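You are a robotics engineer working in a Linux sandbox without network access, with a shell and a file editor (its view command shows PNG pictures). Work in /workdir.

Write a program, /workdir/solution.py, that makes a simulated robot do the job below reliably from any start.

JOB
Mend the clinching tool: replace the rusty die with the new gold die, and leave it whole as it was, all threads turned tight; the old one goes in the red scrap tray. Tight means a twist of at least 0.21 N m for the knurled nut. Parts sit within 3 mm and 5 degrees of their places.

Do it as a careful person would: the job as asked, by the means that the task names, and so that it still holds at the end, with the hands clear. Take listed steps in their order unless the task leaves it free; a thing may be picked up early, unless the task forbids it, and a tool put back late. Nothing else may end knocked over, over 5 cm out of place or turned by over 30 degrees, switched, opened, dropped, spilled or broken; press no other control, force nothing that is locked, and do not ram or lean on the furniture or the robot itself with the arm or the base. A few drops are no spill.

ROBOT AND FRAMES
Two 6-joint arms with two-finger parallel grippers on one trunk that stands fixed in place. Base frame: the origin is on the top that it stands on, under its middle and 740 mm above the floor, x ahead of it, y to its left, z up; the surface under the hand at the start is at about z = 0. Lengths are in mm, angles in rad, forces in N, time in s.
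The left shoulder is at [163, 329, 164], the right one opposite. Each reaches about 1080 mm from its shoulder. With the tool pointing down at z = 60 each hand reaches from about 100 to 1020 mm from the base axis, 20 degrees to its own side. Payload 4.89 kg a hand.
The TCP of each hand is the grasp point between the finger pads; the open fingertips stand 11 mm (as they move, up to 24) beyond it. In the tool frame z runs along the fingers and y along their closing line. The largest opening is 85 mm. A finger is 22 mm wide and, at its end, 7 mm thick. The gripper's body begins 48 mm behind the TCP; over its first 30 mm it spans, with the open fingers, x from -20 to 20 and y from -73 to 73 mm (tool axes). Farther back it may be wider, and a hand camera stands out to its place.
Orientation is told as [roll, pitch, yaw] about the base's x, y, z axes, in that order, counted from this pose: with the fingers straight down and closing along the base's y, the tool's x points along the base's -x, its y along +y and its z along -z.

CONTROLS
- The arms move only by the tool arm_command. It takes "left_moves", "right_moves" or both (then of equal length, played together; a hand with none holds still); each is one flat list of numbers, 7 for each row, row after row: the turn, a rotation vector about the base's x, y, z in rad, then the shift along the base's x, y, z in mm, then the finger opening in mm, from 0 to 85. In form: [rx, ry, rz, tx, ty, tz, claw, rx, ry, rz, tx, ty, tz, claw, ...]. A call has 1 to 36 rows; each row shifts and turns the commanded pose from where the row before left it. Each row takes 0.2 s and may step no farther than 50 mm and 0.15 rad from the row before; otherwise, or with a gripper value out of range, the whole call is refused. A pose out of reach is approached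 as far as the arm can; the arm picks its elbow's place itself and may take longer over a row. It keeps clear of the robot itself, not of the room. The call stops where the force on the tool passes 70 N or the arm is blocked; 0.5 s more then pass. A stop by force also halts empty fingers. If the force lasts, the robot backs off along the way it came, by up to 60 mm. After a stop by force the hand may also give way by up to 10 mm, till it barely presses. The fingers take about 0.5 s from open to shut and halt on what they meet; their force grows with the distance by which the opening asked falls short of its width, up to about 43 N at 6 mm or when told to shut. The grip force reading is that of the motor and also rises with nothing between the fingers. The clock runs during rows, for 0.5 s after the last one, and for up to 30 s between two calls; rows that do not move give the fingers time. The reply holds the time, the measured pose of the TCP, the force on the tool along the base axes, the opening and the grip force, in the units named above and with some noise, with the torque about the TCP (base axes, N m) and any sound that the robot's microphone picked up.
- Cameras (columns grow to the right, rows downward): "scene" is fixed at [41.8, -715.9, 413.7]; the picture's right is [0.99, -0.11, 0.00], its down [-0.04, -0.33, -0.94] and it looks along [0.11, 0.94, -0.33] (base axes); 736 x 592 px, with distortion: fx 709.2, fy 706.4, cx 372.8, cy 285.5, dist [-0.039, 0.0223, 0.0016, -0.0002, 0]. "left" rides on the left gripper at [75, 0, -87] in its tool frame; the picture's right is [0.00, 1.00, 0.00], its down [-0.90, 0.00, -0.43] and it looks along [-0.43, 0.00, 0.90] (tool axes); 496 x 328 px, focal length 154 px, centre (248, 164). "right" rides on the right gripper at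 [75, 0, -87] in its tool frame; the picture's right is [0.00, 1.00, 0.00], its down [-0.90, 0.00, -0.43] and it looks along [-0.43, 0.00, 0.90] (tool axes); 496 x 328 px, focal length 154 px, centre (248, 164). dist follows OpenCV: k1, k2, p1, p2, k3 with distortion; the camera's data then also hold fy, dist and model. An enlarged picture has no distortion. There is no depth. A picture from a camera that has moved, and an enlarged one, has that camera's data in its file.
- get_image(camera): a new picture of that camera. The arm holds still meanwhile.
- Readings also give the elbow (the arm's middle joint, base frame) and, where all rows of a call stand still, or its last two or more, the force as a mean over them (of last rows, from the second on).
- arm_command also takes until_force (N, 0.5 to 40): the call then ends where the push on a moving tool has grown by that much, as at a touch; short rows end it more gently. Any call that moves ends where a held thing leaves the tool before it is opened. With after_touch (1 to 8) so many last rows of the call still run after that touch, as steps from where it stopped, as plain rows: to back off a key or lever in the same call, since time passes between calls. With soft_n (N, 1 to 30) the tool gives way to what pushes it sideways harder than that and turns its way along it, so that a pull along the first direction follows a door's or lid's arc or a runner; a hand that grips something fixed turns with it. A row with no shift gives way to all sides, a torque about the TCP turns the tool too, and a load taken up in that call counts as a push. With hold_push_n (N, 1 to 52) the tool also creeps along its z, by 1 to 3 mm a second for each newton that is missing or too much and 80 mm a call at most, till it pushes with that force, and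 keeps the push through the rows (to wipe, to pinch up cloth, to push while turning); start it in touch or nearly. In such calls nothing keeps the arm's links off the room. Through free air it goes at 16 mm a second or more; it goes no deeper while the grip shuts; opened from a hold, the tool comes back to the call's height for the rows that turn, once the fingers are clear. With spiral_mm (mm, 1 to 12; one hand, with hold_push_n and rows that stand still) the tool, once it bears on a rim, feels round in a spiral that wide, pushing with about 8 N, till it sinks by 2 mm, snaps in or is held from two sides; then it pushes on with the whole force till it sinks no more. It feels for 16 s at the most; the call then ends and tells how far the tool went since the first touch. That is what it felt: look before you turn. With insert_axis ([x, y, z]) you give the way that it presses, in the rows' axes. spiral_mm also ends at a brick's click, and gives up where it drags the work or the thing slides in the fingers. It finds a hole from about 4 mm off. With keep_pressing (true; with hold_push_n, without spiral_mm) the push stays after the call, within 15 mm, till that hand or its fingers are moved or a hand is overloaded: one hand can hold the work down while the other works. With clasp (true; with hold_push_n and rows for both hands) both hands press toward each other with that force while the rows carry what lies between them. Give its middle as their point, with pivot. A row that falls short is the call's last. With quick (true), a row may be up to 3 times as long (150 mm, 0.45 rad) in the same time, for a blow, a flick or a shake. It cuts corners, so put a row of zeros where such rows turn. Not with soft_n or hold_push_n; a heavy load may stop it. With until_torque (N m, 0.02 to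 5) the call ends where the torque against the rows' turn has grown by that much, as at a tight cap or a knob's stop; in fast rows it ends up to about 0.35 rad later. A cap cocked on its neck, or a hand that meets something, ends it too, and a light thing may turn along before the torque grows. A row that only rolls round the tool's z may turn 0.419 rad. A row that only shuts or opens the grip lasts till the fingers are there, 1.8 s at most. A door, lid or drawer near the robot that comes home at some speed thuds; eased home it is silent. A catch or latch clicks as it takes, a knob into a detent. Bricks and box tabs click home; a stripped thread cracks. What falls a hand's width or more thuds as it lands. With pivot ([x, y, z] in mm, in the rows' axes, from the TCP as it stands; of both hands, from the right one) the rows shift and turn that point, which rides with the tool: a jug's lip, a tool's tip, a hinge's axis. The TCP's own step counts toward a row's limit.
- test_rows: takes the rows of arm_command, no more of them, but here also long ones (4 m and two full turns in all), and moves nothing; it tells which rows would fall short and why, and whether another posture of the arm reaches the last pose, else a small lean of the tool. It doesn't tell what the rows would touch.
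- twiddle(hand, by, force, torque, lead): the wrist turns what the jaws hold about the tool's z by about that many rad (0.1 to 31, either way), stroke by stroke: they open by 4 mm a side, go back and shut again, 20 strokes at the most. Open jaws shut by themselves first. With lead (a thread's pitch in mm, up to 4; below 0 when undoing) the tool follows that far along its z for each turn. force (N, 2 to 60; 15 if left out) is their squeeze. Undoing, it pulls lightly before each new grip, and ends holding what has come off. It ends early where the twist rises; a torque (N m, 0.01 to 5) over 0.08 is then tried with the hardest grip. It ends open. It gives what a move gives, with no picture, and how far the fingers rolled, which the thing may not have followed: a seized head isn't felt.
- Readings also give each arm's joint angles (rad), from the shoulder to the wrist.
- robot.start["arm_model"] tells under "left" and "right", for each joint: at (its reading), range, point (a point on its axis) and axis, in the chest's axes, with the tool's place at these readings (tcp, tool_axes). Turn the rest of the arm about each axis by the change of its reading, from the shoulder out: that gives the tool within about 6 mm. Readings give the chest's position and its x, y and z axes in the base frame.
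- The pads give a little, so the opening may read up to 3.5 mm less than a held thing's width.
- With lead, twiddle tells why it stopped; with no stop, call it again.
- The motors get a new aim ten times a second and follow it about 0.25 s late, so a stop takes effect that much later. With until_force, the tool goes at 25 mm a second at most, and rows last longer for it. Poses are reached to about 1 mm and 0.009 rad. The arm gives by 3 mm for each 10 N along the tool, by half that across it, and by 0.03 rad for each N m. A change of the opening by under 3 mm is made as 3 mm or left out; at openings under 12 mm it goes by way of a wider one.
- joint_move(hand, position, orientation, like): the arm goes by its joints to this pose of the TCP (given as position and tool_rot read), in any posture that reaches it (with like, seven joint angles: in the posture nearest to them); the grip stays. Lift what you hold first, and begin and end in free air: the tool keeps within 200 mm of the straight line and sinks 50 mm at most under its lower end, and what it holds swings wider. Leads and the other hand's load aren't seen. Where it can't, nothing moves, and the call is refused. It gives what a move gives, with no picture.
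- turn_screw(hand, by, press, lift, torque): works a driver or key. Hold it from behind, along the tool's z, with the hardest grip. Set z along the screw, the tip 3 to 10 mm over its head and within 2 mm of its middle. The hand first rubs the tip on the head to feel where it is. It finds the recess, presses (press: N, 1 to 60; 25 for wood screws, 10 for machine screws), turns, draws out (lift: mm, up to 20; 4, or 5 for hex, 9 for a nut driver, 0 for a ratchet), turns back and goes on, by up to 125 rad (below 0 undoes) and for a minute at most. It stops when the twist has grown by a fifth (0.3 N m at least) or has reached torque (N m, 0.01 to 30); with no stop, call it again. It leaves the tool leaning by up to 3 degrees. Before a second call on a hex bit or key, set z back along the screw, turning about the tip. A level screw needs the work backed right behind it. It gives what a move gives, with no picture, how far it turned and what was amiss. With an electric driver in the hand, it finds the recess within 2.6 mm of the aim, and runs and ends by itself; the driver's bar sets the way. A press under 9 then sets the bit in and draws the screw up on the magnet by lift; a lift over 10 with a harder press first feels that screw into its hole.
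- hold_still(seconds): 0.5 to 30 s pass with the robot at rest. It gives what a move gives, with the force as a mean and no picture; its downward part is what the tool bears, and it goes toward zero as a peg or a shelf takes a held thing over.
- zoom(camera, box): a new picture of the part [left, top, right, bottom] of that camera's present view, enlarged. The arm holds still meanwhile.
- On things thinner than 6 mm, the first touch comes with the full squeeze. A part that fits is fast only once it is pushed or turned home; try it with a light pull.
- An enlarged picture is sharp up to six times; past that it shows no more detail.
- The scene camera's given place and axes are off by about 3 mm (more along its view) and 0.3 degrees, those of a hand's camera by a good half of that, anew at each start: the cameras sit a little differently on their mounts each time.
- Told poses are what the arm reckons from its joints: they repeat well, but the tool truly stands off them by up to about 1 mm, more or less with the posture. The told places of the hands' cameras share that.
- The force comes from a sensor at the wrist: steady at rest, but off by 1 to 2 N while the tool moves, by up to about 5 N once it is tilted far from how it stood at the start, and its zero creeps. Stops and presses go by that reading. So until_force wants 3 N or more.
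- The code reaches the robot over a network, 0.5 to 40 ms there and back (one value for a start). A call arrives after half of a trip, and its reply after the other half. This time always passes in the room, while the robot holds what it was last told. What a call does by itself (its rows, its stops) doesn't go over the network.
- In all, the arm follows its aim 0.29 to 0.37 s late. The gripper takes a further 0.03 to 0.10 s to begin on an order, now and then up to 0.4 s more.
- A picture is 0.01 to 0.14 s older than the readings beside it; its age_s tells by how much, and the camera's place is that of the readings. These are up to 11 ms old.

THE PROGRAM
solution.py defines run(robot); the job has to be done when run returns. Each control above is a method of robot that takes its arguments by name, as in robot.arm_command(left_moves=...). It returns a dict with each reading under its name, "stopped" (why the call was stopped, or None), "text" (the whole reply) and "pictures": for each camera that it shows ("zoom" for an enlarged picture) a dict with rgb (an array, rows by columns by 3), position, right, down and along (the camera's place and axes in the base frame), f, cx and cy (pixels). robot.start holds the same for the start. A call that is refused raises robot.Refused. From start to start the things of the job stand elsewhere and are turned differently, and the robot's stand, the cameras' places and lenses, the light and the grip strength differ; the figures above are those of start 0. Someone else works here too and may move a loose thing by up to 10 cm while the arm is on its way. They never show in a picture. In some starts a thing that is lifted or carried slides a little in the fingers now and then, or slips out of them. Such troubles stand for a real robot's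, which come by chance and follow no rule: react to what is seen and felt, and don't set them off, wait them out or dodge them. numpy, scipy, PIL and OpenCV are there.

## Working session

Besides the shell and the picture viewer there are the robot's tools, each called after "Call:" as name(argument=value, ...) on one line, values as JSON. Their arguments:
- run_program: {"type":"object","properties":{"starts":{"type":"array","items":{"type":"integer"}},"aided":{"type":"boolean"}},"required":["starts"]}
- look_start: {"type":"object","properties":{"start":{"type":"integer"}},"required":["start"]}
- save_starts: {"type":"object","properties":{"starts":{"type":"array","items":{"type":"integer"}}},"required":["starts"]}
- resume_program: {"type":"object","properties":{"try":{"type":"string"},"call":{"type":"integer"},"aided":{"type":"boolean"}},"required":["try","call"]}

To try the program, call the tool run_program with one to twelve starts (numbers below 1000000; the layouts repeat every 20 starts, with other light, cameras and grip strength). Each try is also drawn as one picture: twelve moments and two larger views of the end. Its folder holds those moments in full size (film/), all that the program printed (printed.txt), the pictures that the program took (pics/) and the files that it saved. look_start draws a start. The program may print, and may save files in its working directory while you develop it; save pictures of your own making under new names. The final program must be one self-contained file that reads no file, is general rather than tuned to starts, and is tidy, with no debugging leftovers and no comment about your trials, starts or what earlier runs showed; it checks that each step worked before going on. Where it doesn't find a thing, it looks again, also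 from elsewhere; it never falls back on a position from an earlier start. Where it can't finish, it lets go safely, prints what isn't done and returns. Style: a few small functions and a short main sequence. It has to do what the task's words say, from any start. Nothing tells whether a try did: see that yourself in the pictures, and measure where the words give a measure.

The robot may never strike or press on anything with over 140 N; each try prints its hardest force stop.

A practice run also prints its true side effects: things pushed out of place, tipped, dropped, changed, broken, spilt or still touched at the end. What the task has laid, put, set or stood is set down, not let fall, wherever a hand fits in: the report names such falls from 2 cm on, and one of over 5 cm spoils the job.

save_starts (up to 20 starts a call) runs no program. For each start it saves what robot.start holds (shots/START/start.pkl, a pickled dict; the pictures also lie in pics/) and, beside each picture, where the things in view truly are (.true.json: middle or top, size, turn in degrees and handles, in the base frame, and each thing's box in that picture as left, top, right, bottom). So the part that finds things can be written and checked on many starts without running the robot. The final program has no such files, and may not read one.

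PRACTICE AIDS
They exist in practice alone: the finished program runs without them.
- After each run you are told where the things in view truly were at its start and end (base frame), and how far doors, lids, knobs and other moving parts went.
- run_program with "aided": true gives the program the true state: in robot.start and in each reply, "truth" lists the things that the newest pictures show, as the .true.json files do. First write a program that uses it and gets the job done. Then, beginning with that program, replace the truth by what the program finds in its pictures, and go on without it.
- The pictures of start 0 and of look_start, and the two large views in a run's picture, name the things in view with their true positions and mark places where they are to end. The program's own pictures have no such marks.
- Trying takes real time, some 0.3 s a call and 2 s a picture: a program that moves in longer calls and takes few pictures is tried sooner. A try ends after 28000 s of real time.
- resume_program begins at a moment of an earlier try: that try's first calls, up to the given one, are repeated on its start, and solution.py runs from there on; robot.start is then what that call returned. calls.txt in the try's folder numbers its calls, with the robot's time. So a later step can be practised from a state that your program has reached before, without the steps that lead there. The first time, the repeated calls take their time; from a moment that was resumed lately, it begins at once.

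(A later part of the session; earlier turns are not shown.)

```bash
cd /workdir && wc -l dev/main.py && cat dev/main.py | sed -n 1,520p
```

```text
932 dev/main.py
"""Replaces the rusty die of the clinching tool by the gold one.

The right hand takes the tool apart, puts the old die in the tray and builds the tool up again in the
leaflet's order. Its camera finds each thing by colour, then measures it by fitting its outline.
"""
import cv2
import numpy as np
from numpy.linalg import inv, norm
from scipy.optimize import minimize
from scipy.spatial.transform import Rotation

X, Y, Z = np.eye(3)
TURN = 2 * np.pi
TIP = 23.5          # the fingertips stand so far beyond the TCP when they hold a part
PITCH = 1.25        # of the studs' thread
TIGHT = 0.36        # twist given to the nuts, N m
CLEAR = 12          # room kept between the travelling hand and all things
GOOD_FIT = 0.3
LEANS = (0, -0.3, 0.3, -0.5, -0.7, 0.7, -0.9, 0.9, -2.35, 2.35)
VIEWS = [(200, 100, 350), (380, 100, 350), (300, -150, 350), (280, 350, 350)]
TONES = {"table": (0, 0), "blue": (-0.05, 0.42), "grey": (0.16, 0.1), "gold": (0.38, -0.8),
         "wood": (0.38, -0.23), "red": (0.85, 0.04), "rust": (0.63, -0.18)}
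CELL = 3.0
GRID = np.mgrid[-150:750:CELL, -600:800:CELL, 0:1][..., 0].transpose(1, 2, 0)


class Failed(Exception):
    """A step did not work."""


# ---------------------------------------------------------------- shapes

def frame(x=0.0, y=0.0, z=0.0, roll=0.0, pitch=0.0, yaw=0.0):
    pose = np.eye(4)
    pose[:3, :3] = Rotation.from_euler("xyz", [roll, pitch, yaw]).as_matrix()
    pose[:3, 3] = x, y, z
    return pose


def apply(pose, points):
    return np.asarray(points) @ pose[:3, :3].T + pose[:3, 3]


def heading(pose):
    return np.arctan2(pose[1, 0], pose[0, 0])


def tilt(pose):
    return np.arccos(np.clip(pose[2, 2], -1, 1))


def square(reach, step):
    """The points of a level grid around the origin."""
    return np.mgrid[-reach:reach + 0.1:step, -reach:reach + 0.1:step, 0:1][..., 0].transpose(1, 2, 0)


class Tube:
    """An upright cylinder with a bore and a chamfered top."""

    def __init__(self, radius, foot, top, bore=0.0, chamfer=0.0, x=0.0):
        self.radius, self.foot, self.top, self.bore, self.chamfer, self.axis = radius, foot, top, bore, chamfer, x * X

    def gap(self, points):
        r, z = norm((points - self.axis)[..., :2], axis=-1), points[..., 2]
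        rim = np.minimum(self.radius, self.radius - self.chamfer + self.top - np.minimum(z, self.top))
        return np.max([r - rim, (self.bore or -np.inf) - r, self.foot - z, z - self.top], 0)

    def lines(self, eye):
        rings = {(self.radius, self.foot), (self.radius, self.top - self.chamfer), (self.radius - self.chamfer, self.top)}
        rings |= {(self.bore, self.foot), (self.bore, self.top)} if self.bore else set()
        for r, z in rings:
            a = np.linspace(0, TURN, int(3 * r) + 9)
            yield self.axis + np.c_[r * np.cos(a), r * np.sin(a), np.full(len(a), z)]
        x, y, _ = eye - self.axis
        if np.hypot(x, y) > self.radius:
            for a in np.arctan2(y, x) + np.array([1, -1]) * np.arccos(self.radius / np.hypot(x, y)):
                side = self.axis + self.radius * np.array([np.cos(a), np.sin(a), 0])
                yield np.linspace(side + self.foot * Z, side + self.top * Z, int(self.top - self.foot) // 2 + 2)


class Box:
    def __init__(self, length, width, foot, top, x=0.0, y=0.0):
        self.half, self.top = np.array([length, width, top - foot]) / 2, top
        self.middle = np.array([x, y, (top + foot) / 2])

    def gap(self, points):
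        return (np.abs(points - self.middle) - self.half).max(-1)

    def lines(self, eye):
        for k in range(3):
            for signs in ([1, 1, 1], [1, 1, -1], [1, -1, 1], [1, -1, -1]):
                end = self.half * np.roll(signs, k)
                yield self.middle + np.linspace(end, end - 2 * end[k] * np.eye(3)[k], int(self.half[k] / 2) + 2)


class Thing:
    """Something on the bench. A part also has the height over its foot down to which the fingers may
    reach, and the tilts at which it can lie."""

    def __init__(self, name, colour, size, shape, low=0.0, rests=(0,)):
        self.name, self.colour, self.size, self.shape, self.low, self.rests = name, colour, size, shape, low, rests
        self.top = max(solid.top for solid in shape)
        self.middle = self.top / 2 * Z
        self.points = np.vstack([line for solid in shape for line in solid.lines(1e3 * Z)])
        self.radius = norm(self.points - self.middle, axis=1).max()
        self.round = isinstance(shape[0], Tube)
        self.pose = self.place = None

    def gap(self, points):
        local = apply(inv(self.pose), points)
        return np.min([solid.gap(local) for solid in self.shape], 0)

    def resting(self, x=0.0, y=0.0, pitch=0.0, yaw=0.0):
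        """Its pose on the table, tilted and turned so, with its middle over a point."""
        pose = frame(pitch=pitch, yaw=yaw)
        pose[:3, 3] = np.r_[(x, y) - apply(pose, self.middle)[:2], -apply(pose, self.points)[:, 2].min()]
        return pose


class Place:
    """A pose for a part, on a carrier or on the table."""

    def __init__(self, pose, carrier=None):
        self.local, self.carrier = pose, carrier

    @property
    def pose(self):
        return self.local if self.carrier is None else self.carrier.pose @ self.local


# ---------------------------------------------------------------- pictures

def project(pic, points):
    """Pixel columns and rows of points."""
    ray = np.asarray(points) - pic["position"]
    depth = np.maximum(ray @ pic["along"], 1.0)
    return np.stack([pic["cx"] + pic["f"] * (ray @ pic["right"]) / depth,
                     pic["cy"] + pic["f"] * (ray @ pic["down"]) / depth], -1)


def sample(image, pixels):
    return cv2.remap(np.asarray(image, np.float32), (pixels - 0.5).astype(np.float32), None, cv2.INTER_LINEAR)


def tones(pic):
    """Log of red over green, of blue over green and of green, for each pixel."""
    red, green, blue = np.log(cv2.GaussianBlur(pic["rgb"], (0, 0), 0.7) + 4.0).transpose(2, 0, 1)
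    return np.dstack([red - green, blue - green, green])


def silhouette(pic, thing):
    hull = cv2.convexHull(project(pic, apply(thing.pose, thing.points)).astype(np.int32))
    return cv2.dilate(cv2.fillConvexPoly(np.zeros(pic["rgb"].shape[:2], np.uint8), hull, 1), np.ones((5, 5))) > 0


def match_box(chart, length, width, yaws, open_end=False):
    """Pose and rating of the rectangle that best fits a chart of votes from -1 to 1."""
    x, y, _ = square(CELL * (np.hypot(length, width) // (2 * CELL) + 6), CELL).transpose(2, 0, 1)
    found = []
    for yaw in yaws:
        u, v = x * np.cos(yaw) + y * np.sin(yaw), y * np.cos(yaw) - x * np.sin(yaw)
        gap = np.maximum(np.abs(u) - length / 2, np.abs(v) - width / 2)
        inside, around = gap < 0, (gap >= 0) & (gap < 12) & ((u < length / 2) | (not open_end))
        rating = cv2.filter2D(chart, -1, (inside / inside.sum() - around / around.sum()) / 2)
        found.append((frame(*GRID.reshape(-1, 3)[rating.argmax()], yaw=yaw), rating.max()))
    return best_of(found)


def best_of(rated):
    return max(rated, key=lambda pair: pair[1])


def outline(shape, eye):
    """Points on the edges of a shape that show from the eye, and the edges' directions."""
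    lines = [line for solid in shape for line in solid.lines(eye)]
    points = np.vstack([(line[1:] + line[:-1]) / 2 for line in lines])
    ways = np.vstack([np.diff(line, axis=0) for line in lines])
    path = points + np.geomspace(0.4, 120, 24)[:, None, None] * (eye - points) / norm(eye - points, axis=1)[:, None]
    shown = np.min([solid.gap(path).min(0) for solid in shape], 0) > -0.1
    return points[shown], ways[shown]


def slopes(pic, sigma):
    """The slopes of the blurred picture along its rows and its columns."""
    if sigma not in pic:
        image = cv2.GaussianBlur(np.log(pic["rgb"].astype(np.float32) + 20), (0, 0), sigma)
        pic[sigma] = [cv2.Sobel(image, -1, *order, scale=sigma / 8) for order in ((1, 0), (0, 1))]
    return pic[sigma]


def edge_match(pic, shape, pose, blur, every=1):
    """A function that rates poses near the given one by how well the outline lies on the picture's edges."""
    points, ways = (rows[::every] for rows in outline(shape, apply(inv(pose), pic["position"])))
    along = project(pic, apply(pose, points + 0.1 * ways)) - project(pic, apply(pose, points))
    along = (along / (norm(along, axis=1, keepdims=True) + 1e-9)).astype(np.float32)
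    du, dv = slopes(pic, max(1.0, round(blur * pic["f"] / norm(pose[:3, 3] - pic["position"]), 1)))

    def rate(poses):
        pixels = project(pic, points @ poses[:, :3, :3].transpose(0, 2, 1) + poses[:, None, :3, 3])
        u, v = sample(du, pixels), sample(dv, pixels)
        across = norm(u * along[:, 1:] - v * along[:, :1], axis=-1)
        lengthwise = norm(u * along[:, :1] + v * along[:, 1:], axis=-1)
        return (np.maximum(across - lengthwise, 0) / (across + 0.06)).mean(1)
    return rate


def fit(pics, shape, pose, shifts, turns=(), pivot=(0, 0, 0)):
    """The best pose within plus or minus each of the shifts and turns, and its rating from 0 to 1."""
    size = norm(outline(shape, 1e3 * Z)[0] - pivot, axis=1).mean()
    spans = np.array([norm(shift) for shift in shifts] + [norm(turn) * size for turn in turns])
    pivot = apply(pose, pivot)

    def poses(steps):
        share = np.clip(steps / spans, -1, 1)
        spin = Rotation.from_rotvec(share[:, len(shifts):] @ np.reshape(turns, (-1, 3))).as_matrix()
        out = np.tile(pose, (len(steps), 1, 1))
        out[:, :3, :3] = spin @ pose[:3, :3]
        out[:, :3, 3] = spin @ (pose[:3, 3] - pivot) + pivot + share[:, :len(shifts)] @ np.array(shifts)
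        return out

    def rate(steps):
        return np.mean([match(poses(steps)) for match in matches], 0)

    random = np.random.default_rng(0)
    steps = random.uniform(-1, 1, (2000, len(spans))) * spans
    best = np.zeros((1, len(spans)))
    for blur, spread in ((1.0, 1.4), (0.8, 0.9), (0.5, 0.6), (0.35, 0.35), (0.2, 0.2), (0.15, 0)):
        matches = [edge_match(pic, shape, poses(best[:1])[0], blur) for pic in pics]
        steps = np.vstack([best, steps])
        best = steps[np.argsort(-rate(steps))[:20]]
        steps = np.repeat(best, 25, 0) + random.normal(0, spread, (500, len(spans)))
    found = minimize(lambda step: -rate(step[None])[0], best[0], method="Nelder-Mead", options=dict(
        xatol=0.01, initial_simplex=best[0] + 0.3 * np.eye(len(spans) + 1, len(spans))))
    return poses(found.x[None])[0], -found.fun


def likely_poses(pics, part, spot, things, tilts):
    """The poses that best suit the pictures among all those in which a part can lie near a spot."""
    ground = spot + square(140, 2)
    levels = np.arange(1, 100, 2)[:, None, None, None] * Z
    solid = np.any([thing.gap(ground + levels) < 0 for thing in things if thing.gap(spot) < 200] + [levels[..., 2] * ground[..., 2] < 0], 0)
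    height = (solid * (levels[..., 2] + 1)).max(0)
    shifts, found = square(45, 3).reshape(-1, 3), []
    for pitch in tilts:
        turns = 1 if part.round and abs(np.sin(pitch)) < 0.01 else int(1.4 * part.radius)
        for yaw in np.arange(turns) * TURN / turns:
            pose = part.resting(*spot[:2], pitch, yaw)
            core = apply(pose, (part.points[::3] - part.middle) * (1 - 2.5 / part.radius) + part.middle)
            cells = np.round((core[:, :2] + shifts[:, None, :2] - ground[0, 0, :2]) / 2).astype(int).clip(0, 140)
            poses = np.tile(pose, (len(shifts), 1, 1))
            poses[:, :3, 3] += shifts + (height[cells[..., 0], cells[..., 1]] - core[:, 2]).max(1, initial=0)[:, None] * Z
            ratings = sum(edge_match(pic, part.shape, pose, 1.2, 2)(poses) for pic in pics)
            found.append((poses[ratings.argmax()], ratings.max()))
    return [pose for pose, _ in sorted(found, key=lambda pair: -pair[1])[:6]]


# ---------------------------------------------------------------- the hand

class Hand:
    """One arm with its camera. Its goals are x, y, z, roll, pitch and a yaw that counts whole turns."""

    SLACK = np.repeat([0.5, 0.004], 3)

    def __init__(self, robot, side):
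        self.robot, self.side, self.claw = robot, side, 85.0
        self.read(robot.start, None)
        self.base = np.array(robot.start["arm_model"][side]["point"][0], float)
        pic, back = robot.start["pictures"][side], inv(self.pose)
        self.camera = dict(pic, position=apply(back, pic["position"]),
                           **{axis: back[:3, :3] @ pic[axis] for axis in ("right", "down", "along")})
        self.camera_error = np.zeros(3)

    def read(self, reply, aim):
        position, turn, joints, force, torque, width = (np.array(reply[f"{self.side}_{key}"], float) for key in (
            "position", "tool_rot", "joint angles", "wrist_force", "torque", "width"))
        turn[2] += TURN * np.round((joints[0] - joints[6] - turn[2]) / TURN)
        self.at, self.force, self.twist, self.width = np.r_[position, turn], force, torque[2], float(width)
        self.pose, self.middle_yaw = frame(*self.at), joints[0]
        if aim is None:
            self.aim = self.at
        else:
            self.aim = self.at + np.clip(0.7 * (aim - self.at), -self.SLACK, self.SLACK)

    def rows(self, goals, step, turn):
        rows = []
        for start, goal in zip([self.aim, *goals], goals):
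            count = int(max(norm((goal - start)[:3]) / step, norm((goal - start)[3:]) / turn)) + 1
            path = np.linspace(start, goal, count + 1)
            spins = Rotation.from_euler("xyz", path[:, 3:])
            rows += np.c_[(spins[1:] * spins[:-1].inv()).as_rotvec(), np.diff(path[:, :3], axis=0),
                          np.full(count, self.claw)].tolist()
        return rows

    def move(self, *goals, claw=None, step=40, turn=0.14, **options):
        """Passes through the goals. Tells whether it did so without being stopped."""
        self.claw = self.claw if claw is None else claw
        goals = goals or [self.aim]
        rows = self.rows(goals, step, turn)
        for first in range(0, len(rows), 36):
            reply = self.robot.arm_command(**{f"{self.side}_moves": sum(rows[first:first + 36], [])}, **options)
            if reply["stopped"]:
                break
        self.read(reply, None if reply["stopped"] else goals[-1])
        return not reply["stopped"]

    def reaches(self, goal):
        height = max(self.aim[2], goal[2] + 60, 130)
        rows = self.rows([at_height(self.aim, height), at_height(goal, height), goal], 400, 1.0)
        return "every row is in reach" in self.robot.test_rows(**{f"{self.side}_moves": sum(rows, [])})["text"]

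    def picture(self, point=None, radius=None):
        """The camera's whole view, or the part of it around a point."""
        half = middle = whole = np.array(self.camera["rgb"].shape[1::-1]) / 2
        if point is not None:
            local = apply(inv(self.pose), point) - self.camera_error
            depth = (local - self.camera["position"]) @ self.camera["along"]
            half = whole * np.clip(self.camera["f"] * radius / depth / whole[1], 0.17, 1)
            middle = np.clip(project(self.camera, local), half, 2 * whole - half)
        pic = self.robot.zoom(camera=self.side, box=np.r_[middle - half, middle + half].tolist())["pictures"]["zoom"]
        pic = dict(pic, **{axis: np.array(pic[axis], float) for axis in ("right", "down", "along")})
        return dict(pic, position=pic["position"] + self.pose[:3, :3] @ self.camera_error)

    def balls(self, goal, opening):
        """Middles and radii of balls that fill the fingers, the gripper, its camera and the wrist."""
        finger = [(x, y, -TIP, 0) for x in (-11, 0, 11) for y in (0, 7)]
        finger += [(0, 8, 0, 11), (0, 18, 28, 15), (0, 50 - opening / 2, 60, 23)]
        balls = np.array([(x, side * (y + opening / 2), z, r) for x, y, z, r in finger for side in (-1, 1)]
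                         + [(0, 0, 110, 48), (-78, 0, 92, 26), (0, 0, 180, 50), (0, 0, 242, 60)])
        pose = frame(*goal)
        middles = apply(pose, balls[:, :3])
        x, y, _ = middles[-1] - self.base
        swing = np.arctan2(y, x) - np.arcsin(133 / max(np.hypot(x, y), 133))
        left = np.array([-np.sin(swing), np.cos(swing), 0])
        inward = np.cross(pose[:3, 2], left)
        joint = middles[-1] + 100 * inward / norm(inward)
        return np.c_[np.vstack([middles, joint, joint - 127 * left]), np.r_[balls[:, 3], 60, 60]]


def raised(goal, by):
    return goal + [0, 0, by, 0, 0, 0]


def at_height(goal, z):
    return raised(goal, z - goal[2])


def grip_on(part, lean):
    """The pose of a part in a hand that leans by so much from the part's axis."""
    aside = np.clip(11 * np.sin(lean), -4, 4)
    rise = (11 - abs(aside)) * abs(np.sin(lean))
    tips = part.low + rise if abs(lean) < np.pi / 2 else part.top - 2 - rise
    return inv(frame(z=tips, pitch=lean) @ frame(x=-aside * np.sign(np.cos(lean)), z=TIP))


def goal_for(pose, grip, near=1.0):
    """The hand's goal that gives a gripped part this pose, with its yaw near the given one."""
    hand = pose @ inv(grip)
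    roll, pitch, yaw = Rotation.from_matrix(hand[:3, :3]).as_euler("xyz")
    return np.r_[hand[:3, 3], roll, pitch, yaw + TURN * np.round((near - yaw) / TURN)]


def swing_aside(hand):
    """Takes the left arm out of the way of the right one."""
    x, y, _ = hand.at[:3] - hand.base
    start = np.arctan2(y, x)
    arc = [np.r_[hand.base[:2] + 560 * np.array([np.cos(a), np.sin(a)]), 400, 0, 0, a - start]
           for a in np.linspace(start, np.radians(150), 7)[1:]]
    if not hand.move(at_height(hand.aim, 400), *arc):
        raise Failed("the left arm could not move aside")


# ---------------------------------------------------------------- the work

class Bench:
    """The things on the bench, and what the right hand does with them."""

    def __init__(self, robot):
        any_way = (0, np.pi / 2, np.pi)
        die = [Tube(10, 0, 8), Tube(14, 8, 26, 4.5, 1), Tube(4.7, 8, 23.3)]
        nut = [Tube(8, 0, 5.8, 4.4), Tube(13.8, 5.8, 17, 4.4, 0.9)]
        punch = [Tube(3, 0, 6), Tube(6, 6, 43.5), Tube(14, 43.5, 55.5, 0, 1)]
        studs = [Tube(radius, 22, top, x=x) for x in (-60, 60) for radius, top in ((12, 44), (4, 72))]
        walls = [Box(140, 4, 0, 35, y=y) for y in (-53, 53)] + [Box(4, 110, 0, 35, x) for x in (-68, 68)]
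        self.base = Thing("tool", "grey", (220, 100), [Box(220, 100, 0, 12), Box(170, 64, 12, 22), *studs])
        self.leaflet = Thing("leaflet", "grey", (40, 420), [Box(70, 450, 0, 297, 35)])
        self.block = Thing("parts block", "wood", (200, 70), [Box(200, 70, 0, 26)])
        self.tray = Thing("scrap tray", "red", (140, 110), [Box(140, 110, 0, 4), *walls])
        self.punch = Thing("punch", "grey", (28, 28), punch, 43.5, (0, 1.36, np.pi))
        self.sleeve = Thing("sleeve", "red", (30, 30), [Tube(15, 0, 30, 9.6)], 8, any_way[:2])
        self.nuts = [Thing(f"{which} nut", "grey", (28, 28), nut, 2.5, any_way) for which in ("first", "second")]
        self.bridge = Thing("bridge", "blue", (150, 36), [Box(150, 36, 0, 12), Tube(9, 12, 17, 7.1, 0.7)], 2)
        self.old_die = Thing("rusty die", "rust", (28, 28), die, 10.5, any_way)
        self.new_die = Thing("gold die", "gold", (28, 28), die, 10.5, any_way)
        self.homes = {part: Place(frame(x=x, z=z), self.base) for part, x, z in (
            (self.old_die, 0, 14), (self.bridge, 0, 44), (self.nuts[0], -60, 56), (self.nuts[1], 60, 56),
            (self.sleeve, 0, 56), (self.punch, 0, 42.5))}
        self.thread_starts = {nut: Place(self.homes[nut].local @ frame(z=8), self.base) for nut in self.nuts}
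        self.seat = self.homes[self.old_die]
        self.hole = Place(frame(x=-75, z=5), self.block)
        self.scrap = Place(frame(z=4), self.tray)
        self.things = [self.base, self.leaflet, self.block, self.tray, self.new_die, *self.homes]
        self.hand = Hand(robot, "right")
        self.held = self.grip = self.table_tone = None
        self.table = np.zeros(GRID.shape[:2], bool)

    def others(self, part=None):
        return [thing for thing in self.things if thing not in (part, self.held) and thing.pose is not None]

    def settle(self, carrier, pose):
        """Notes the pose of a thing, and with it those of the parts on it."""
        carrier.pose = pose
        for part in self.things:
            if part.place and part.place.carrier is carrier:
                part.pose = part.place.pose

    # moving

    def gaps(self, balls, skip=None):
        points = balls[..., :3]
        return np.min([points[..., 2]] + [thing.gap(points) for thing in self.others(skip)], 0) - balls[..., 3]

    def lowest(self, goals):
        """For each goal, the least height at which the hand and its load stay clear of all things."""
        goals = [at_height(goal, 420) for goal in goals]
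        balls = np.array([self.hand.balls(goal, self.held.size[1] if self.held else self.hand.claw) for goal in goals])
        if self.held:
            load = np.vstack([self.held.points[::4], self.held.points[::4] * [1, 0, 1]])
            load = np.array([apply(frame(*goal) @ self.grip, load) for goal in goals])
            balls = np.hstack([balls, np.pad(load, ((0, 0), (0, 0), (0, 1)))])
        heights = np.full(len(goals), 420.0)
        for _ in range(40):
            room = np.maximum(self.gaps(balls).min(1) - CLEAR, 0)
            heights -= room
            balls[..., 2] -= room[:, None]
        return heights

    def travel(self, goal, claw=None, floor=0):
        """Goes to a goal, or as low over it as is clear. A load stays close above what it passes."""
        self.hand.claw = self.hand.claw if claw is None else claw
        for _ in range(3):
            start = self.hand.aim
            count = int(max(norm((goal - start)[:2]) / 18, norm((goal - start)[3:]) / 0.13)) + 2
            path = np.linspace(start, goal, count)
            heights = np.maximum(self.lowest(path), floor)
            end = at_height(goal, max(goal[2], heights[-1]))
            if not self.held:
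                heights = np.maximum(heights + 12, path[:, 2])
            heights[[0, -1]] = np.maximum(heights[[0, -1]], [start[2], end[2]])
            apart = np.abs(np.arange(count) - np.arange(count)[:, None])
            path[:, 2] = (heights - 20 * np.maximum(apart - 1, 0)).max(1)
            arrived = self.hand.move(*path, end, end, step=30)
            self.check_grip()
            if arrived:
                return
        raise Failed("the hand is blocked")

    def rise(self, **options):
        return self.hand.move(at_height(self.hand.aim, max(self.hand.aim[2], *self.lowest([self.hand.aim]))),
                              step=10, **options)

    def stances(self, part, pose, grip):
        """The turns of a part about its own axis at which the hand can hold it at a pose, roomiest first."""
        rated = []
        for spin in np.arange(0, TURN, np.pi / 6 if part.round else np.pi):
            goal = goal_for(pose @ frame(yaw=spin), grip)
            balls = self.hand.balls(goal, part.size[1] + 12)
            gaps, wanted = self.gaps(balls, part), np.minimum(balls[:, 3] + 3, 20)
            if (gaps > -wanted / 2).all() and tilt(frame(*goal)) < 1.15:
                cramp = (np.maximum(wanted - gaps, 0) ** 2).sum() + 10 * abs(goal[5] - np.pi / 2) + 200 * abs(goal[3])
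                rated.append((cramp, spin, goal))
        return (frame(yaw=spin) for _, spin, goal in sorted(rated) if self.hand.reaches(goal))

    def stance(self, part, pose, grip):
        return next(self.stances(part, pose, grip), None)

    # looking

    def colours(self, pic):
        """The name of the colour of each pixel."""
        tone = tones(pic)
        if self.table_tone is None:
            self.table_tone = np.median(tone[:len(tone) // 2], (0, 1))
        tone -= self.table_tone
        nearest = norm(tone[:, :, None, :2] - np.array(list(TONES.values())), axis=-1).argmin(-1)
        dark = tone[..., 2] < -1
        patches = cv2.connectedComponents(dark.astype(np.uint8))[1]
        fingers = dark & np.isin(patches, patches[-1])
        return np.select([fingers, dark], ["finger", "grey"], np.array(list(TONES))[nearest])

    def overlook(self, view):
        self.travel(np.r_[view, 0, 0, 0], None if self.held else 85)
        pic = self.hand.picture()
        self.table |= sample(self.colours(pic) == "table", project(pic, GRID)) > 0.5
        return pic

    def views(self, thing):
        """Wide pictures for finding a thing again: from over its last place, then from farther up."""
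        x, y = thing.pose[:2, 3]
        for view in [(x + 40, y, 240), *VIEWS]:
            if self.hand.reaches(np.r_[view, 0, 0, 0]):
                yield self.overlook(view)

    def spot(self, thing, pics):
        """Finds one of the large things in wide pictures. Tells whether it did."""
        found = []
        for pic in pics:
            names = self.colours(pic)
            own = np.isin(names, ["grey", "blue", "red"] if thing is self.base else [thing.colour])
            votes = np.where(own, 1, np.where(names == "finger", 0, -1))
            if thing is self.leaflet:
                pose, rating = match_box(sample(votes, project(pic, GRID)), *thing.size, np.arange(-0.8, 0.8, 0.03), True)
                pose = pose @ frame(x=-20, pitch=np.arctan2(135, 265))
            else:
                pose, rating = match_box(sample(votes, project(pic, GRID + 18 * Z)), *thing.size, np.arange(0, np.pi, 0.05))
            found.append((pose, rating, pic))
        pose, rating, pic = best_of(found)
        log("spot", thing, pose, rating)  #D
        if rating > 0.5:
            if thing in (self.block, self.tray):
                pose, _ = fit([pic], thing.shape, pose, [16 * X, 16 * Y], [0.07 * Z])
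```

```bash
cd /workdir && cat dev/main.py | sed -n 520,1200p
```

```text
                pose, _ = fit([pic], thing.shape, pose, [16 * X, 16 * Y], [0.07 * Z])
                log("spot fit", thing, pose, _, pic)  #D
            if thing is self.block:
                pose = self.hole_end_first(pose, pic)
            self.settle(thing, pose)
        return rating > 0.5

    def hole_end_first(self, pose, pic):
        """Turns the block's pose so that its hole is at the end that looks least like plain wood."""
        ends = [pose, pose @ frame(yaw=np.pi)]
        if self.block.pose is not None:
            return min(ends, key=lambda end: norm(end[:3, 0] - self.block.pose[:3, 0]))
        patch = square(8, 1) + [-75, 0, 26]
        return min(ends, key=lambda end: sample(tones(pic)[..., 2], project(pic, apply(end, patch))).min())

    def blobs(self, part, pic):
        """Places on the table where something of a part's size lies that is no known thing, likeliest first."""
        names = self.colours(pic)
        strange = ~np.isin(names, ["table", "finger"]) & ~np.any([silhouette(pic, t) for t in self.others(part)], 0)
        pixels = project(pic, GRID + 12 * Z)
        own, bare = (sample(names == name, pixels) for name in (part.colour, "table"))
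        count, patches = cv2.connectedComponents((sample(strange, pixels) > 0.5).astype(np.uint8))
        found = []
        for k in np.flatnonzero(np.bincount(patches.ravel()) * CELL ** 2 > 200)[1:]:
            patch = patches == k
            rim = (cv2.dilate(patch.astype(np.uint8), np.ones((7, 7))) > 0) & ~patch
            if patch.sum() * CELL ** 2 < 5 * np.prod(part.size) and own[patch].mean() > 0.2 and bare[rim].mean() > 0.4:
                found.append((GRID[patch].mean(0), own[patch].sum() * bare[rim].mean() ** 2))
        note("blobs", part.name, [(p[:2].round(), round(float(r))) for p, r in found])  #D
        return [place for place, _ in sorted(found, key=lambda pair: -pair[1])]

    def survey(self):
        """Finds the things from above."""
        pics = [self.overlook(VIEWS[0])]
        for view in VIEWS[1:]:
            pics.append(self.overlook(view))
            if all(thing.pose is not None or self.spot(thing, pics) for thing in self.things[:4]):
                self.note_tool(self.base.pose)
                for place in (place for pic in pics for place in self.blobs(self.new_die, pic)):
                    self.new_die.pose = frame(*place)
                    self.new_die.place = Place(self.new_die.pose)
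                    return
        raise Failed("the " + next(thing.name for thing in self.things if thing.pose is None) + " was not found")

    def note_tool(self, pose):
        for part, home in self.homes.items():
            part.place = home
        self.settle(self.base, pose)

    def measure_tool(self):
        """Measures the tool from two opposite sides, which also shows how far off the camera sits."""
        whole = [Box(150, 36, 44, 56), Tube(15, 56, 86), Tube(14, 86, 98, 0, 1)]
        whole += [Tube(13.8, 61.8, 73, 4.4, 0.9, x) for x in (-60, 60)]
        seen = []
        for yaw in (0, np.pi):
            self.travel(np.r_[self.base.pose[:2, 3], 145, 0, 0, yaw])
            pic = self.hand.picture(apply(self.base.pose, 60 * Z), 66)
            pose, rating = fit([pic], whole, self.base.pose, [14 * X, 14 * Y], [0.1 * Z])
            pose, rating = fit([pic], whole, pose, [5 * X, 3 * Y, 8 * Z], [0.03 * Z])
            log("tool", self.base, pose, rating, pic, whole)  #D
            if rating < GOOD_FIT:
                raise Failed("the tool was not recognised")
            seen.append((pose, self.hand.pose))
        middle = np.mean([pose[:3, 3] for pose, _ in seen], 0) * [1, 1, 0]
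        self.hand.camera_error = np.mean([(middle - pose[:3, 3]) @ hand[:3, :3] for pose, hand in seen], 0)
        self.note_tool(frame(*middle, yaw=np.angle(sum(np.exp(1j * heading(pose)) for pose, _ in seen))))
        note("camera", self.hand.camera_error)  #D

    def measure(self, part, pose, reach, rise=0):
        """Measures a part below the hand, within so far of a pose across and in height."""
        pic = self.hand.picture(apply(pose, part.middle), part.radius + reach)
        turns = [] if part.round and abs(pose[2, 2]) > 0.99 else [0.012 * reach * Z]
        found, rating = fit([pic], part.shape, pose, [reach * X, reach * Y] + [rise * Z] * (rise > 0), turns, part.middle)
        log("measure", part, found, rating, pic, ref=pose)  #D
        if rating < GOOD_FIT:
            part.place = None
            raise Failed(f"the {part.name} is not where it should be")
        part.pose = found

    def measure_grip(self):
        """Looks how the part lies in the fingers now."""
        part, pose, (x, y, z) = self.held, self.hand.pose @ self.grip, self.hand.pose[:3, :3].T
        pic = self.hand.picture(apply(pose, part.middle), part.radius + 8)
        kept, kept_rating = fit([pic], part.shape, pose, [0.8 * x, 0.8 * y])
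        slid, rating = fit([pic], part.shape, pose, [7 * x, y, 7 * z], [0.3 * y], apply(inv(self.grip), (6 - TIP) * Z))
        log("kept", part, kept, kept_rating, pic, ref=pose, hand=self.hand.pose)  #D
        log("slid", part, slid, rating, ref=pose, hand=self.hand.pose)  #D
        self.grip = inv(self.hand.pose) @ (slid if rating > kept_rating + 0.04 else kept)

    def confirm(self, carrier):
        """Measures the block by its hole, or the tray, below the hand; finds it anew where it has moved."""
        shape = [Tube(7.25, 25.9, 26, x=-75)] if carrier is self.block else carrier.shape
        pic = self.hand.picture(*((apply(carrier.pose, [-75, 0, 26]), 28) if carrier is self.block else ()))
        pose, rating = fit([pic], shape, carrier.pose, [12 * X, 12 * Y])
        log("confirm", carrier, pose, rating, pic, shape, ref=carrier.pose)  #D
        if rating < (0.5 if carrier is self.block else 0.2):
            any(self.spot(carrier, [pic]) for pic in self.views(carrier))
            raise Failed(f"the {carrier.name} is not where it was")
        self.settle(carrier, pose)

    def suspects(self, part):
        """Places at which to look closely for a lost part, likeliest first."""
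        last = apply(part.pose, part.middle) * [1, 1, 0]
        for k, pic in enumerate(self.views(part)):
            for carrier in (self.block, self.tray):
                if k == 0 and carrier.gap(last) < 20:
                    self.spot(carrier, [pic])
            yield from self.blobs(part, pic)[:2]
            yield from [self.hole.pose[:3, 3] * [1, 1, 0]] if part is self.punch and self.block.gap(last) < 20 else []
            yield last
        for thing, xs in ((self.base, (0, -85, 85)), (self.tray, (-35, 35)), (self.block, (-55, 55))):
            yield from apply(thing.pose, np.outer(xs, X))

    def find(self, part):
        """Finds a part that is not where it was, however it lies."""
        tried = []
        for spot in self.suspects(part):
            if all(norm(spot - other) > 25 for other in tried):
                tried.append(spot)
                if self.examine(part, spot):
                    return
        raise Failed(f"the {part.name} was not found")

    def examine(self, part, spot):
        """Looks at a spot from two sides for a part in any pose. Tells whether it is there."""
        pics, yaws = [], []
        for grip in (grip_on(self.sleeve, lean) for lean in LEANS[:3]):
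            for spin in self.stances(self.sleeve, frame(*spot[:2], 100), grip) if len(pics) < 2 else ():
                goal = goal_for(frame(*spot[:2], 80) @ spin, grip)
                if all(abs(np.sin((goal[5] - yaw) / 2)) > 0.7 for yaw in yaws):
                    self.travel(goal, 85)
                    pics.append(self.hand.picture(spot + 20 * Z, part.radius + 50))
                    yaws.append(goal[5])
                if len(pics) == 2:
                    break
        places = [place for place in self.sockets(part) if norm((place.pose[:3, 3] - spot)[:2]) < 60]
        starts = [place.pose @ frame(z=z) for place in places for z in (0, 10, 20)]
        dump(self, part, spot, pics)  #D
        for tilts in (part.rests, np.arange(0.4, 3, 0.4) if part.round else (0.12, 0.25, 0.4)) if pics else ():
            starts += likely_poses(pics, part, spot, self.others(part), tilts)
            pose, rating = best_of([fit(pics, part.shape, start, [4 * X, 4 * Y, 7 * Z], [
                0.25 * axis for axis in start[:3, :2 if part.round else 3].T], part.middle) for start in starts])
            log("examine", part, pose, rating, pics[-1])  #D
            if rating > 0.36:
                self.note_pose(part, pose, places)
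                return True
            starts = []
        return False

    def sockets(self, part):
        """The places into which a part fits."""
        places = [self.thread_starts.get(part), self.homes.get(part, self.seat), self.hole if part is self.punch else None]
        return [place for place in places if place]

    def note_pose(self, part, pose, places):
        """Takes a measured pose as one of the places, as level rest on the table, or as it is."""
        for place in places:
            if norm((pose - place.pose)[:3, 3]) < 2.5 and tilt(pose) < 0.08:
                part.pose, part.place = place.pose, place
                return
        if part.round:
            pose = frame(*pose[:3, 3], pitch=tilt(pose), yaw=np.arctan2(pose[1, 2], pose[0, 2]))
        for pitch in part.rests:
            rest = part.resting(*apply(pose, part.middle)[:2], pitch, heading(pose @ frame(pitch=-tilt(pose))))
            if abs(tilt(pose) - pitch) < 0.1 and abs(apply(rest, part.middle) - apply(pose, part.middle))[2] < 2.5:
                pose = rest
        in_tray = (np.abs(apply(inv(self.tray.pose) @ pose, part.middle)) < [66, 51, 30]).all()
        part.pose = pose
        part.place = self.scrap if in_tray and part is self.old_die else Place(pose)

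    # handling

    def free_place(self, part, grip, pitch=0.0):
        """The nearest place to the tool on the bare table with room for a part and the fingers."""
        room = cv2.distanceTransform(self.table.astype(np.uint8), cv2.DIST_L2, 3) * CELL + 15
        room = np.min([room] + [thing.gap(GRID + 5 * Z) for thing in self.others(part)], 0)
        span = np.ones((1, int((part.size[0] - part.size[1]) / CELL) + 1))
        spots = GRID[(cv2.erode(room, span) > 62) & (norm(GRID, axis=-1) > 190)]
        for x, y, _ in spots[np.argsort(norm(spots - self.base.pose[:3, 3], axis=1))][::60][:12]:
            place = Place(part.resting(x, y, pitch, np.pi / 2))
            if self.stance(part, place.pose, grip) is not None:
                return place
        return None

    def next_place(self, part, grip, place):
        """Where a part held so can go: to its place or, held too askew for that, to a rest on the way."""
        if tilt(grip) > np.pi / 2:
            return self.free_place(part, grip, part.rests[1])
        if tilt(grip) > 0.6 and place is not self.scrap:
            place = self.hole if part is self.punch else None
        if place is None:
            return self.free_place(part, grip)
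        return place if self.stance(part, place.pose, grip) is not None else None

    def pick(self, part, place):
        """Grips a part so that the hand can take it on towards a place, and lifts it clear."""
        for lean in LEANS if part.round else LEANS[:3]:
            grip = grip_on(part, lean)
            spin = self.stance(part, part.pose, grip)
            if spin is not None and self.next_place(part, grip, place):
                break
        else:
            part.place = None
            raise Failed(f"the {part.name} or its place is out of reach")
        self.travel(goal_for(part.pose @ spin, grip), part.size[1] + 14)
        note("pick", part.name, "lean", lean, "at", self.hand.aim)  #D
        self.measure(part, part.pose, 2 if part.place.carrier is self.base else 10)
        goal = goal_for(part.pose @ spin, grip, self.hand.aim[5])
        self.hand.move(at_height(goal, self.hand.aim[2]))
        self.hand.move(goal, step=5, until_force=8)
        if self.hand.at[2] < goal[2] + 3:
            self.hand.move(claw=0)
        state("gripped", self.hand, goal)  #D
        self.held, self.grip, was, part.place = part, grip, part.place, None
        self.grip[[0, 2], 3] += apply(inv(self.hand.pose), goal[:3])[[0, 2]]
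        if abs(self.hand.width - part.size[1]) > 3:
            self.release()
            raise Failed(f"the fingers did not get the {part.name}")
        for _ in range(2):
            lifted = self.rise(until_force=25)
            state("lifted", self.hand)  #D
            self.check_grip()
            if lifted:
                return
        self.release()
        part.place = self.homes[part] if was is self.thread_starts.get(part) else None
        raise Failed(f"the {part.name} is stuck")

    def check_grip(self):
        part = self.held
        if part and abs(self.hand.width - part.size[1]) > 4:
            if self.hand.width > 5:
                self.hand.move(at_height(self.hand.aim, TIP), step=5, until_force=4)
            self.release()
            raise Failed(f"the {part.name} slipped")

    def release(self):
        part, self.held = self.held, None
        part.pose = self.hand.pose @ self.grip
        self.hand.move(claw=part.size[1] + 12)
        self.rise()

    def lower(self, goal, feel):
        """Lowers the held part till it bears, feeling for the way in if asked. Tells whether it is down."""
        self.hand.move(at_height(goal, self.hand.aim[2] - CLEAR / 2))
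        self.hand.move(raised(goal, -5), step=4, until_force=5)
        state("lowered", self.hand, goal)  #D
        self.check_grip()
        if feel and self.hand.at[2] > goal[2] + 1.5:
            self.hand.move(hold_push_n=10, spiral_mm=3, insert_axis=[0, 0, -1])
            self.hand.aim = self.hand.at
            state("felt", self.hand, goal)  #D
            self.check_grip()
        return self.hand.at[2] < goal[2] + 2.5

    def put(self, place):
        """Sets the held part down in a place, lets go and sees that it stands there."""
        part, loose = self.held, place.carrier in (self.block, self.tray)
        spin = self.stance(part, place.pose, self.grip)
        if spin is None:
            raise Failed(f"the place for the {part.name} is out of reach")
        goal = goal_for(place.pose @ spin, self.grip)
        self.travel(goal, floor=(goal[2] - place.pose[2, 3] + place.carrier.top + CLEAR) if loose else 0)
        if loose:
            self.confirm(place.carrier)
        self.measure_grip()
        goal = goal_for(place.pose @ spin, self.grip, self.hand.aim[5])
        if not self.lower(goal, feel=place.carrier in (self.base, self.block)):
            self.rise(until_force=25)
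            self.check_grip()
            raise Failed(f"the {part.name} did not go into its place")
        self.release()
        self.measure(part, place.pose, 2 if place.carrier is self.base else 8)
        part.place = place

    def bring(self, part, place=None):
        """Takes a part to a place, or to a free one on the table, and tries anew where a step fails."""
        for _ in range(10):
            try:
                if not self.held and part.place is None:
                    self.find(part)
                if part.place is place:
                    return
                if part in self.nuts and part.place is self.homes[part]:
                    self.unscrew(part)
                if not self.held:
                    self.pick(part, place)
                target = self.next_place(part, self.grip, place)
                if target is None:
                    raise Failed(f"there is no place in reach for the {part.name}")
                self.put(target)
                if target is place or place is None and tilt(target.pose) < 0.1:
                    return
            except Failed as failure:
                trouble = failure
                note("TROUBLE", trouble)  #D
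        raise Failed(f"the {part.name} could not be brought to its place")

    # threads

    def over_nut(self, nut):
        """Brings the open fingers round a nut on its stud."""
        goal = raised(goal_for(self.homes[nut].pose, grip_on(nut, 0)), 3)
        goal[5] = np.pi / 2
        self.travel(goal, 42)
        if not self.hand.move(goal, step=5, until_force=8):
            self.rise()
            raise Failed(f"the fingers did not get round the {nut.name}")
        return goal

    def stroke(self, goal, by, **options):
        """Grips a nut anew and turns it by so much, following its thread. Tells whether it got through."""
        start = np.r_[goal[:5], self.hand.middle_yaw - by / 2]
        self.hand.move(claw=38)
        self.hand.move(start, turn=0.41)
        if norm(self.hand.at[:3] - start[:3]) > 0.8 or abs(self.hand.at[5] - start[5]) > 0.1:
            self.hand.move(start, turn=0.41)
        self.hand.move(claw=0)
        if abs(self.hand.width - 28) > 3:
            self.leave_nut()
            raise Failed("the nut is not between the fingers")
        return self.hand.move(start + [0, 0, PITCH * by / TURN - 0.5 * (by < 0), 0, 0, by], turn=0.41, **options)

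    def leave_nut(self):
        self.hand.move(claw=42)
        self.hand.move(raised(self.hand.aim, 32), step=10)

    def unscrew(self, nut):
        """Undoes a nut till it follows a light pull, and leaves it on its stud."""
        goal = self.over_nut(nut)
        for k in range(12):
            self.stroke(goal, 5.6)
            state("undone", self.hand)  #D
            turned = self.hand.aim
            if self.hand.move(raised(turned, 5), step=1, until_force=7):
                self.hand.move(turned, step=2, until_force=5)
                self.leave_nut()
                nut.place = self.thread_starts[nut]
                nut.pose = nut.place.pose
                return
        self.leave_nut()
        raise Failed(f"the {nut.name} does not come off")

    def tighten(self, nut):
        """Runs a nut down its stud, turns it on in small steps till it is tight, and sees that it is seated."""
        goal = self.over_nut(nut)
        for _ in range(12):
            if self.stroke(goal, -5.6, until_torque=0.12):
                state("done up", self.hand)  #D
                continue
            state("seated", self.hand)  #D
            self.stroke(goal, -0.05)
            twists = []
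            while len(twists) < 25 and sum(twists[-2:]) < 2 * TIGHT:
                self.hand.move(self.hand.aim - [0, 0, 0, 0, 0, 0.04])
                twists.append(self.hand.twist)
            note("twists", twists)  #D
            if sum(twists[-2:]) >= 2 * TIGHT:
                self.leave_nut()
                self.measure(nut, self.homes[nut].pose, 0.5, 9)
                nut.place = self.homes[nut]
                if nut.pose[2, 3] > nut.place.pose[2, 3] + 2:
                    raise Failed(f"the {nut.name} binds before it is seated")
                return
        self.leave_nut()
        raise Failed(f"the {nut.name} does not get tight")

    def fasten(self, nut):
        for tries_left in (2, 1, 0):
            self.bring(nut, self.thread_starts[nut])
            try:
                return self.tighten(nut)
            except Failed:
                if not tries_left:
                    raise

    def withdraw(self):
        """Sets down what the hand still holds and takes the hand clear."""
        if self.held:
            self.hand.move(at_height(self.hand.aim, TIP), step=5, until_force=4)
            self.release()
        self.hand.move(claw=max(self.hand.claw, 42))
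        self.hand.move(at_height(self.hand.aim, max(self.hand.aim[2], 260)))


def run(robot):
    bench = Bench(robot)
    first, second = bench.nuts
    steps = [("move the left arm aside", swing_aside, Hand(robot, "left")),
             ("find the things", bench.survey),
             ("measure the tool", bench.measure_tool),
             ("take out the punch", bench.bring, bench.punch, bench.hole),
             ("take off the sleeve", bench.bring, bench.sleeve),
             ("take off the first nut", bench.bring, first),
             ("take off the second nut", bench.bring, second),
             ("take off the bridge", bench.bring, bench.bridge),
             ("scrap the rusty die", bench.bring, bench.old_die, bench.scrap),
             ("seat the gold die", bench.bring, bench.new_die, bench.seat),
             ("put on the bridge", bench.bring, bench.bridge, bench.homes[bench.bridge]),
             ("tighten the first nut", bench.fasten, first),
             ("tighten the second nut", bench.fasten, second),
             ("put on the sleeve", bench.bring, bench.sleeve, bench.homes[bench.sleeve]),
             ("put in the punch", bench.bring, bench.punch, bench.homes[bench.punch])]
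    try:
        while steps:
            _, step, *arguments = steps[0]
            note("=====", _)  #D
            step(*arguments)
            steps.pop(0)
        print("The tool is mended.")
    except (Failed, robot.Refused) as trouble:
        print(f"Stopped: {trouble}. Not done: " + ", ".join(step[0] for step in steps))
    bench.withdraw()
```

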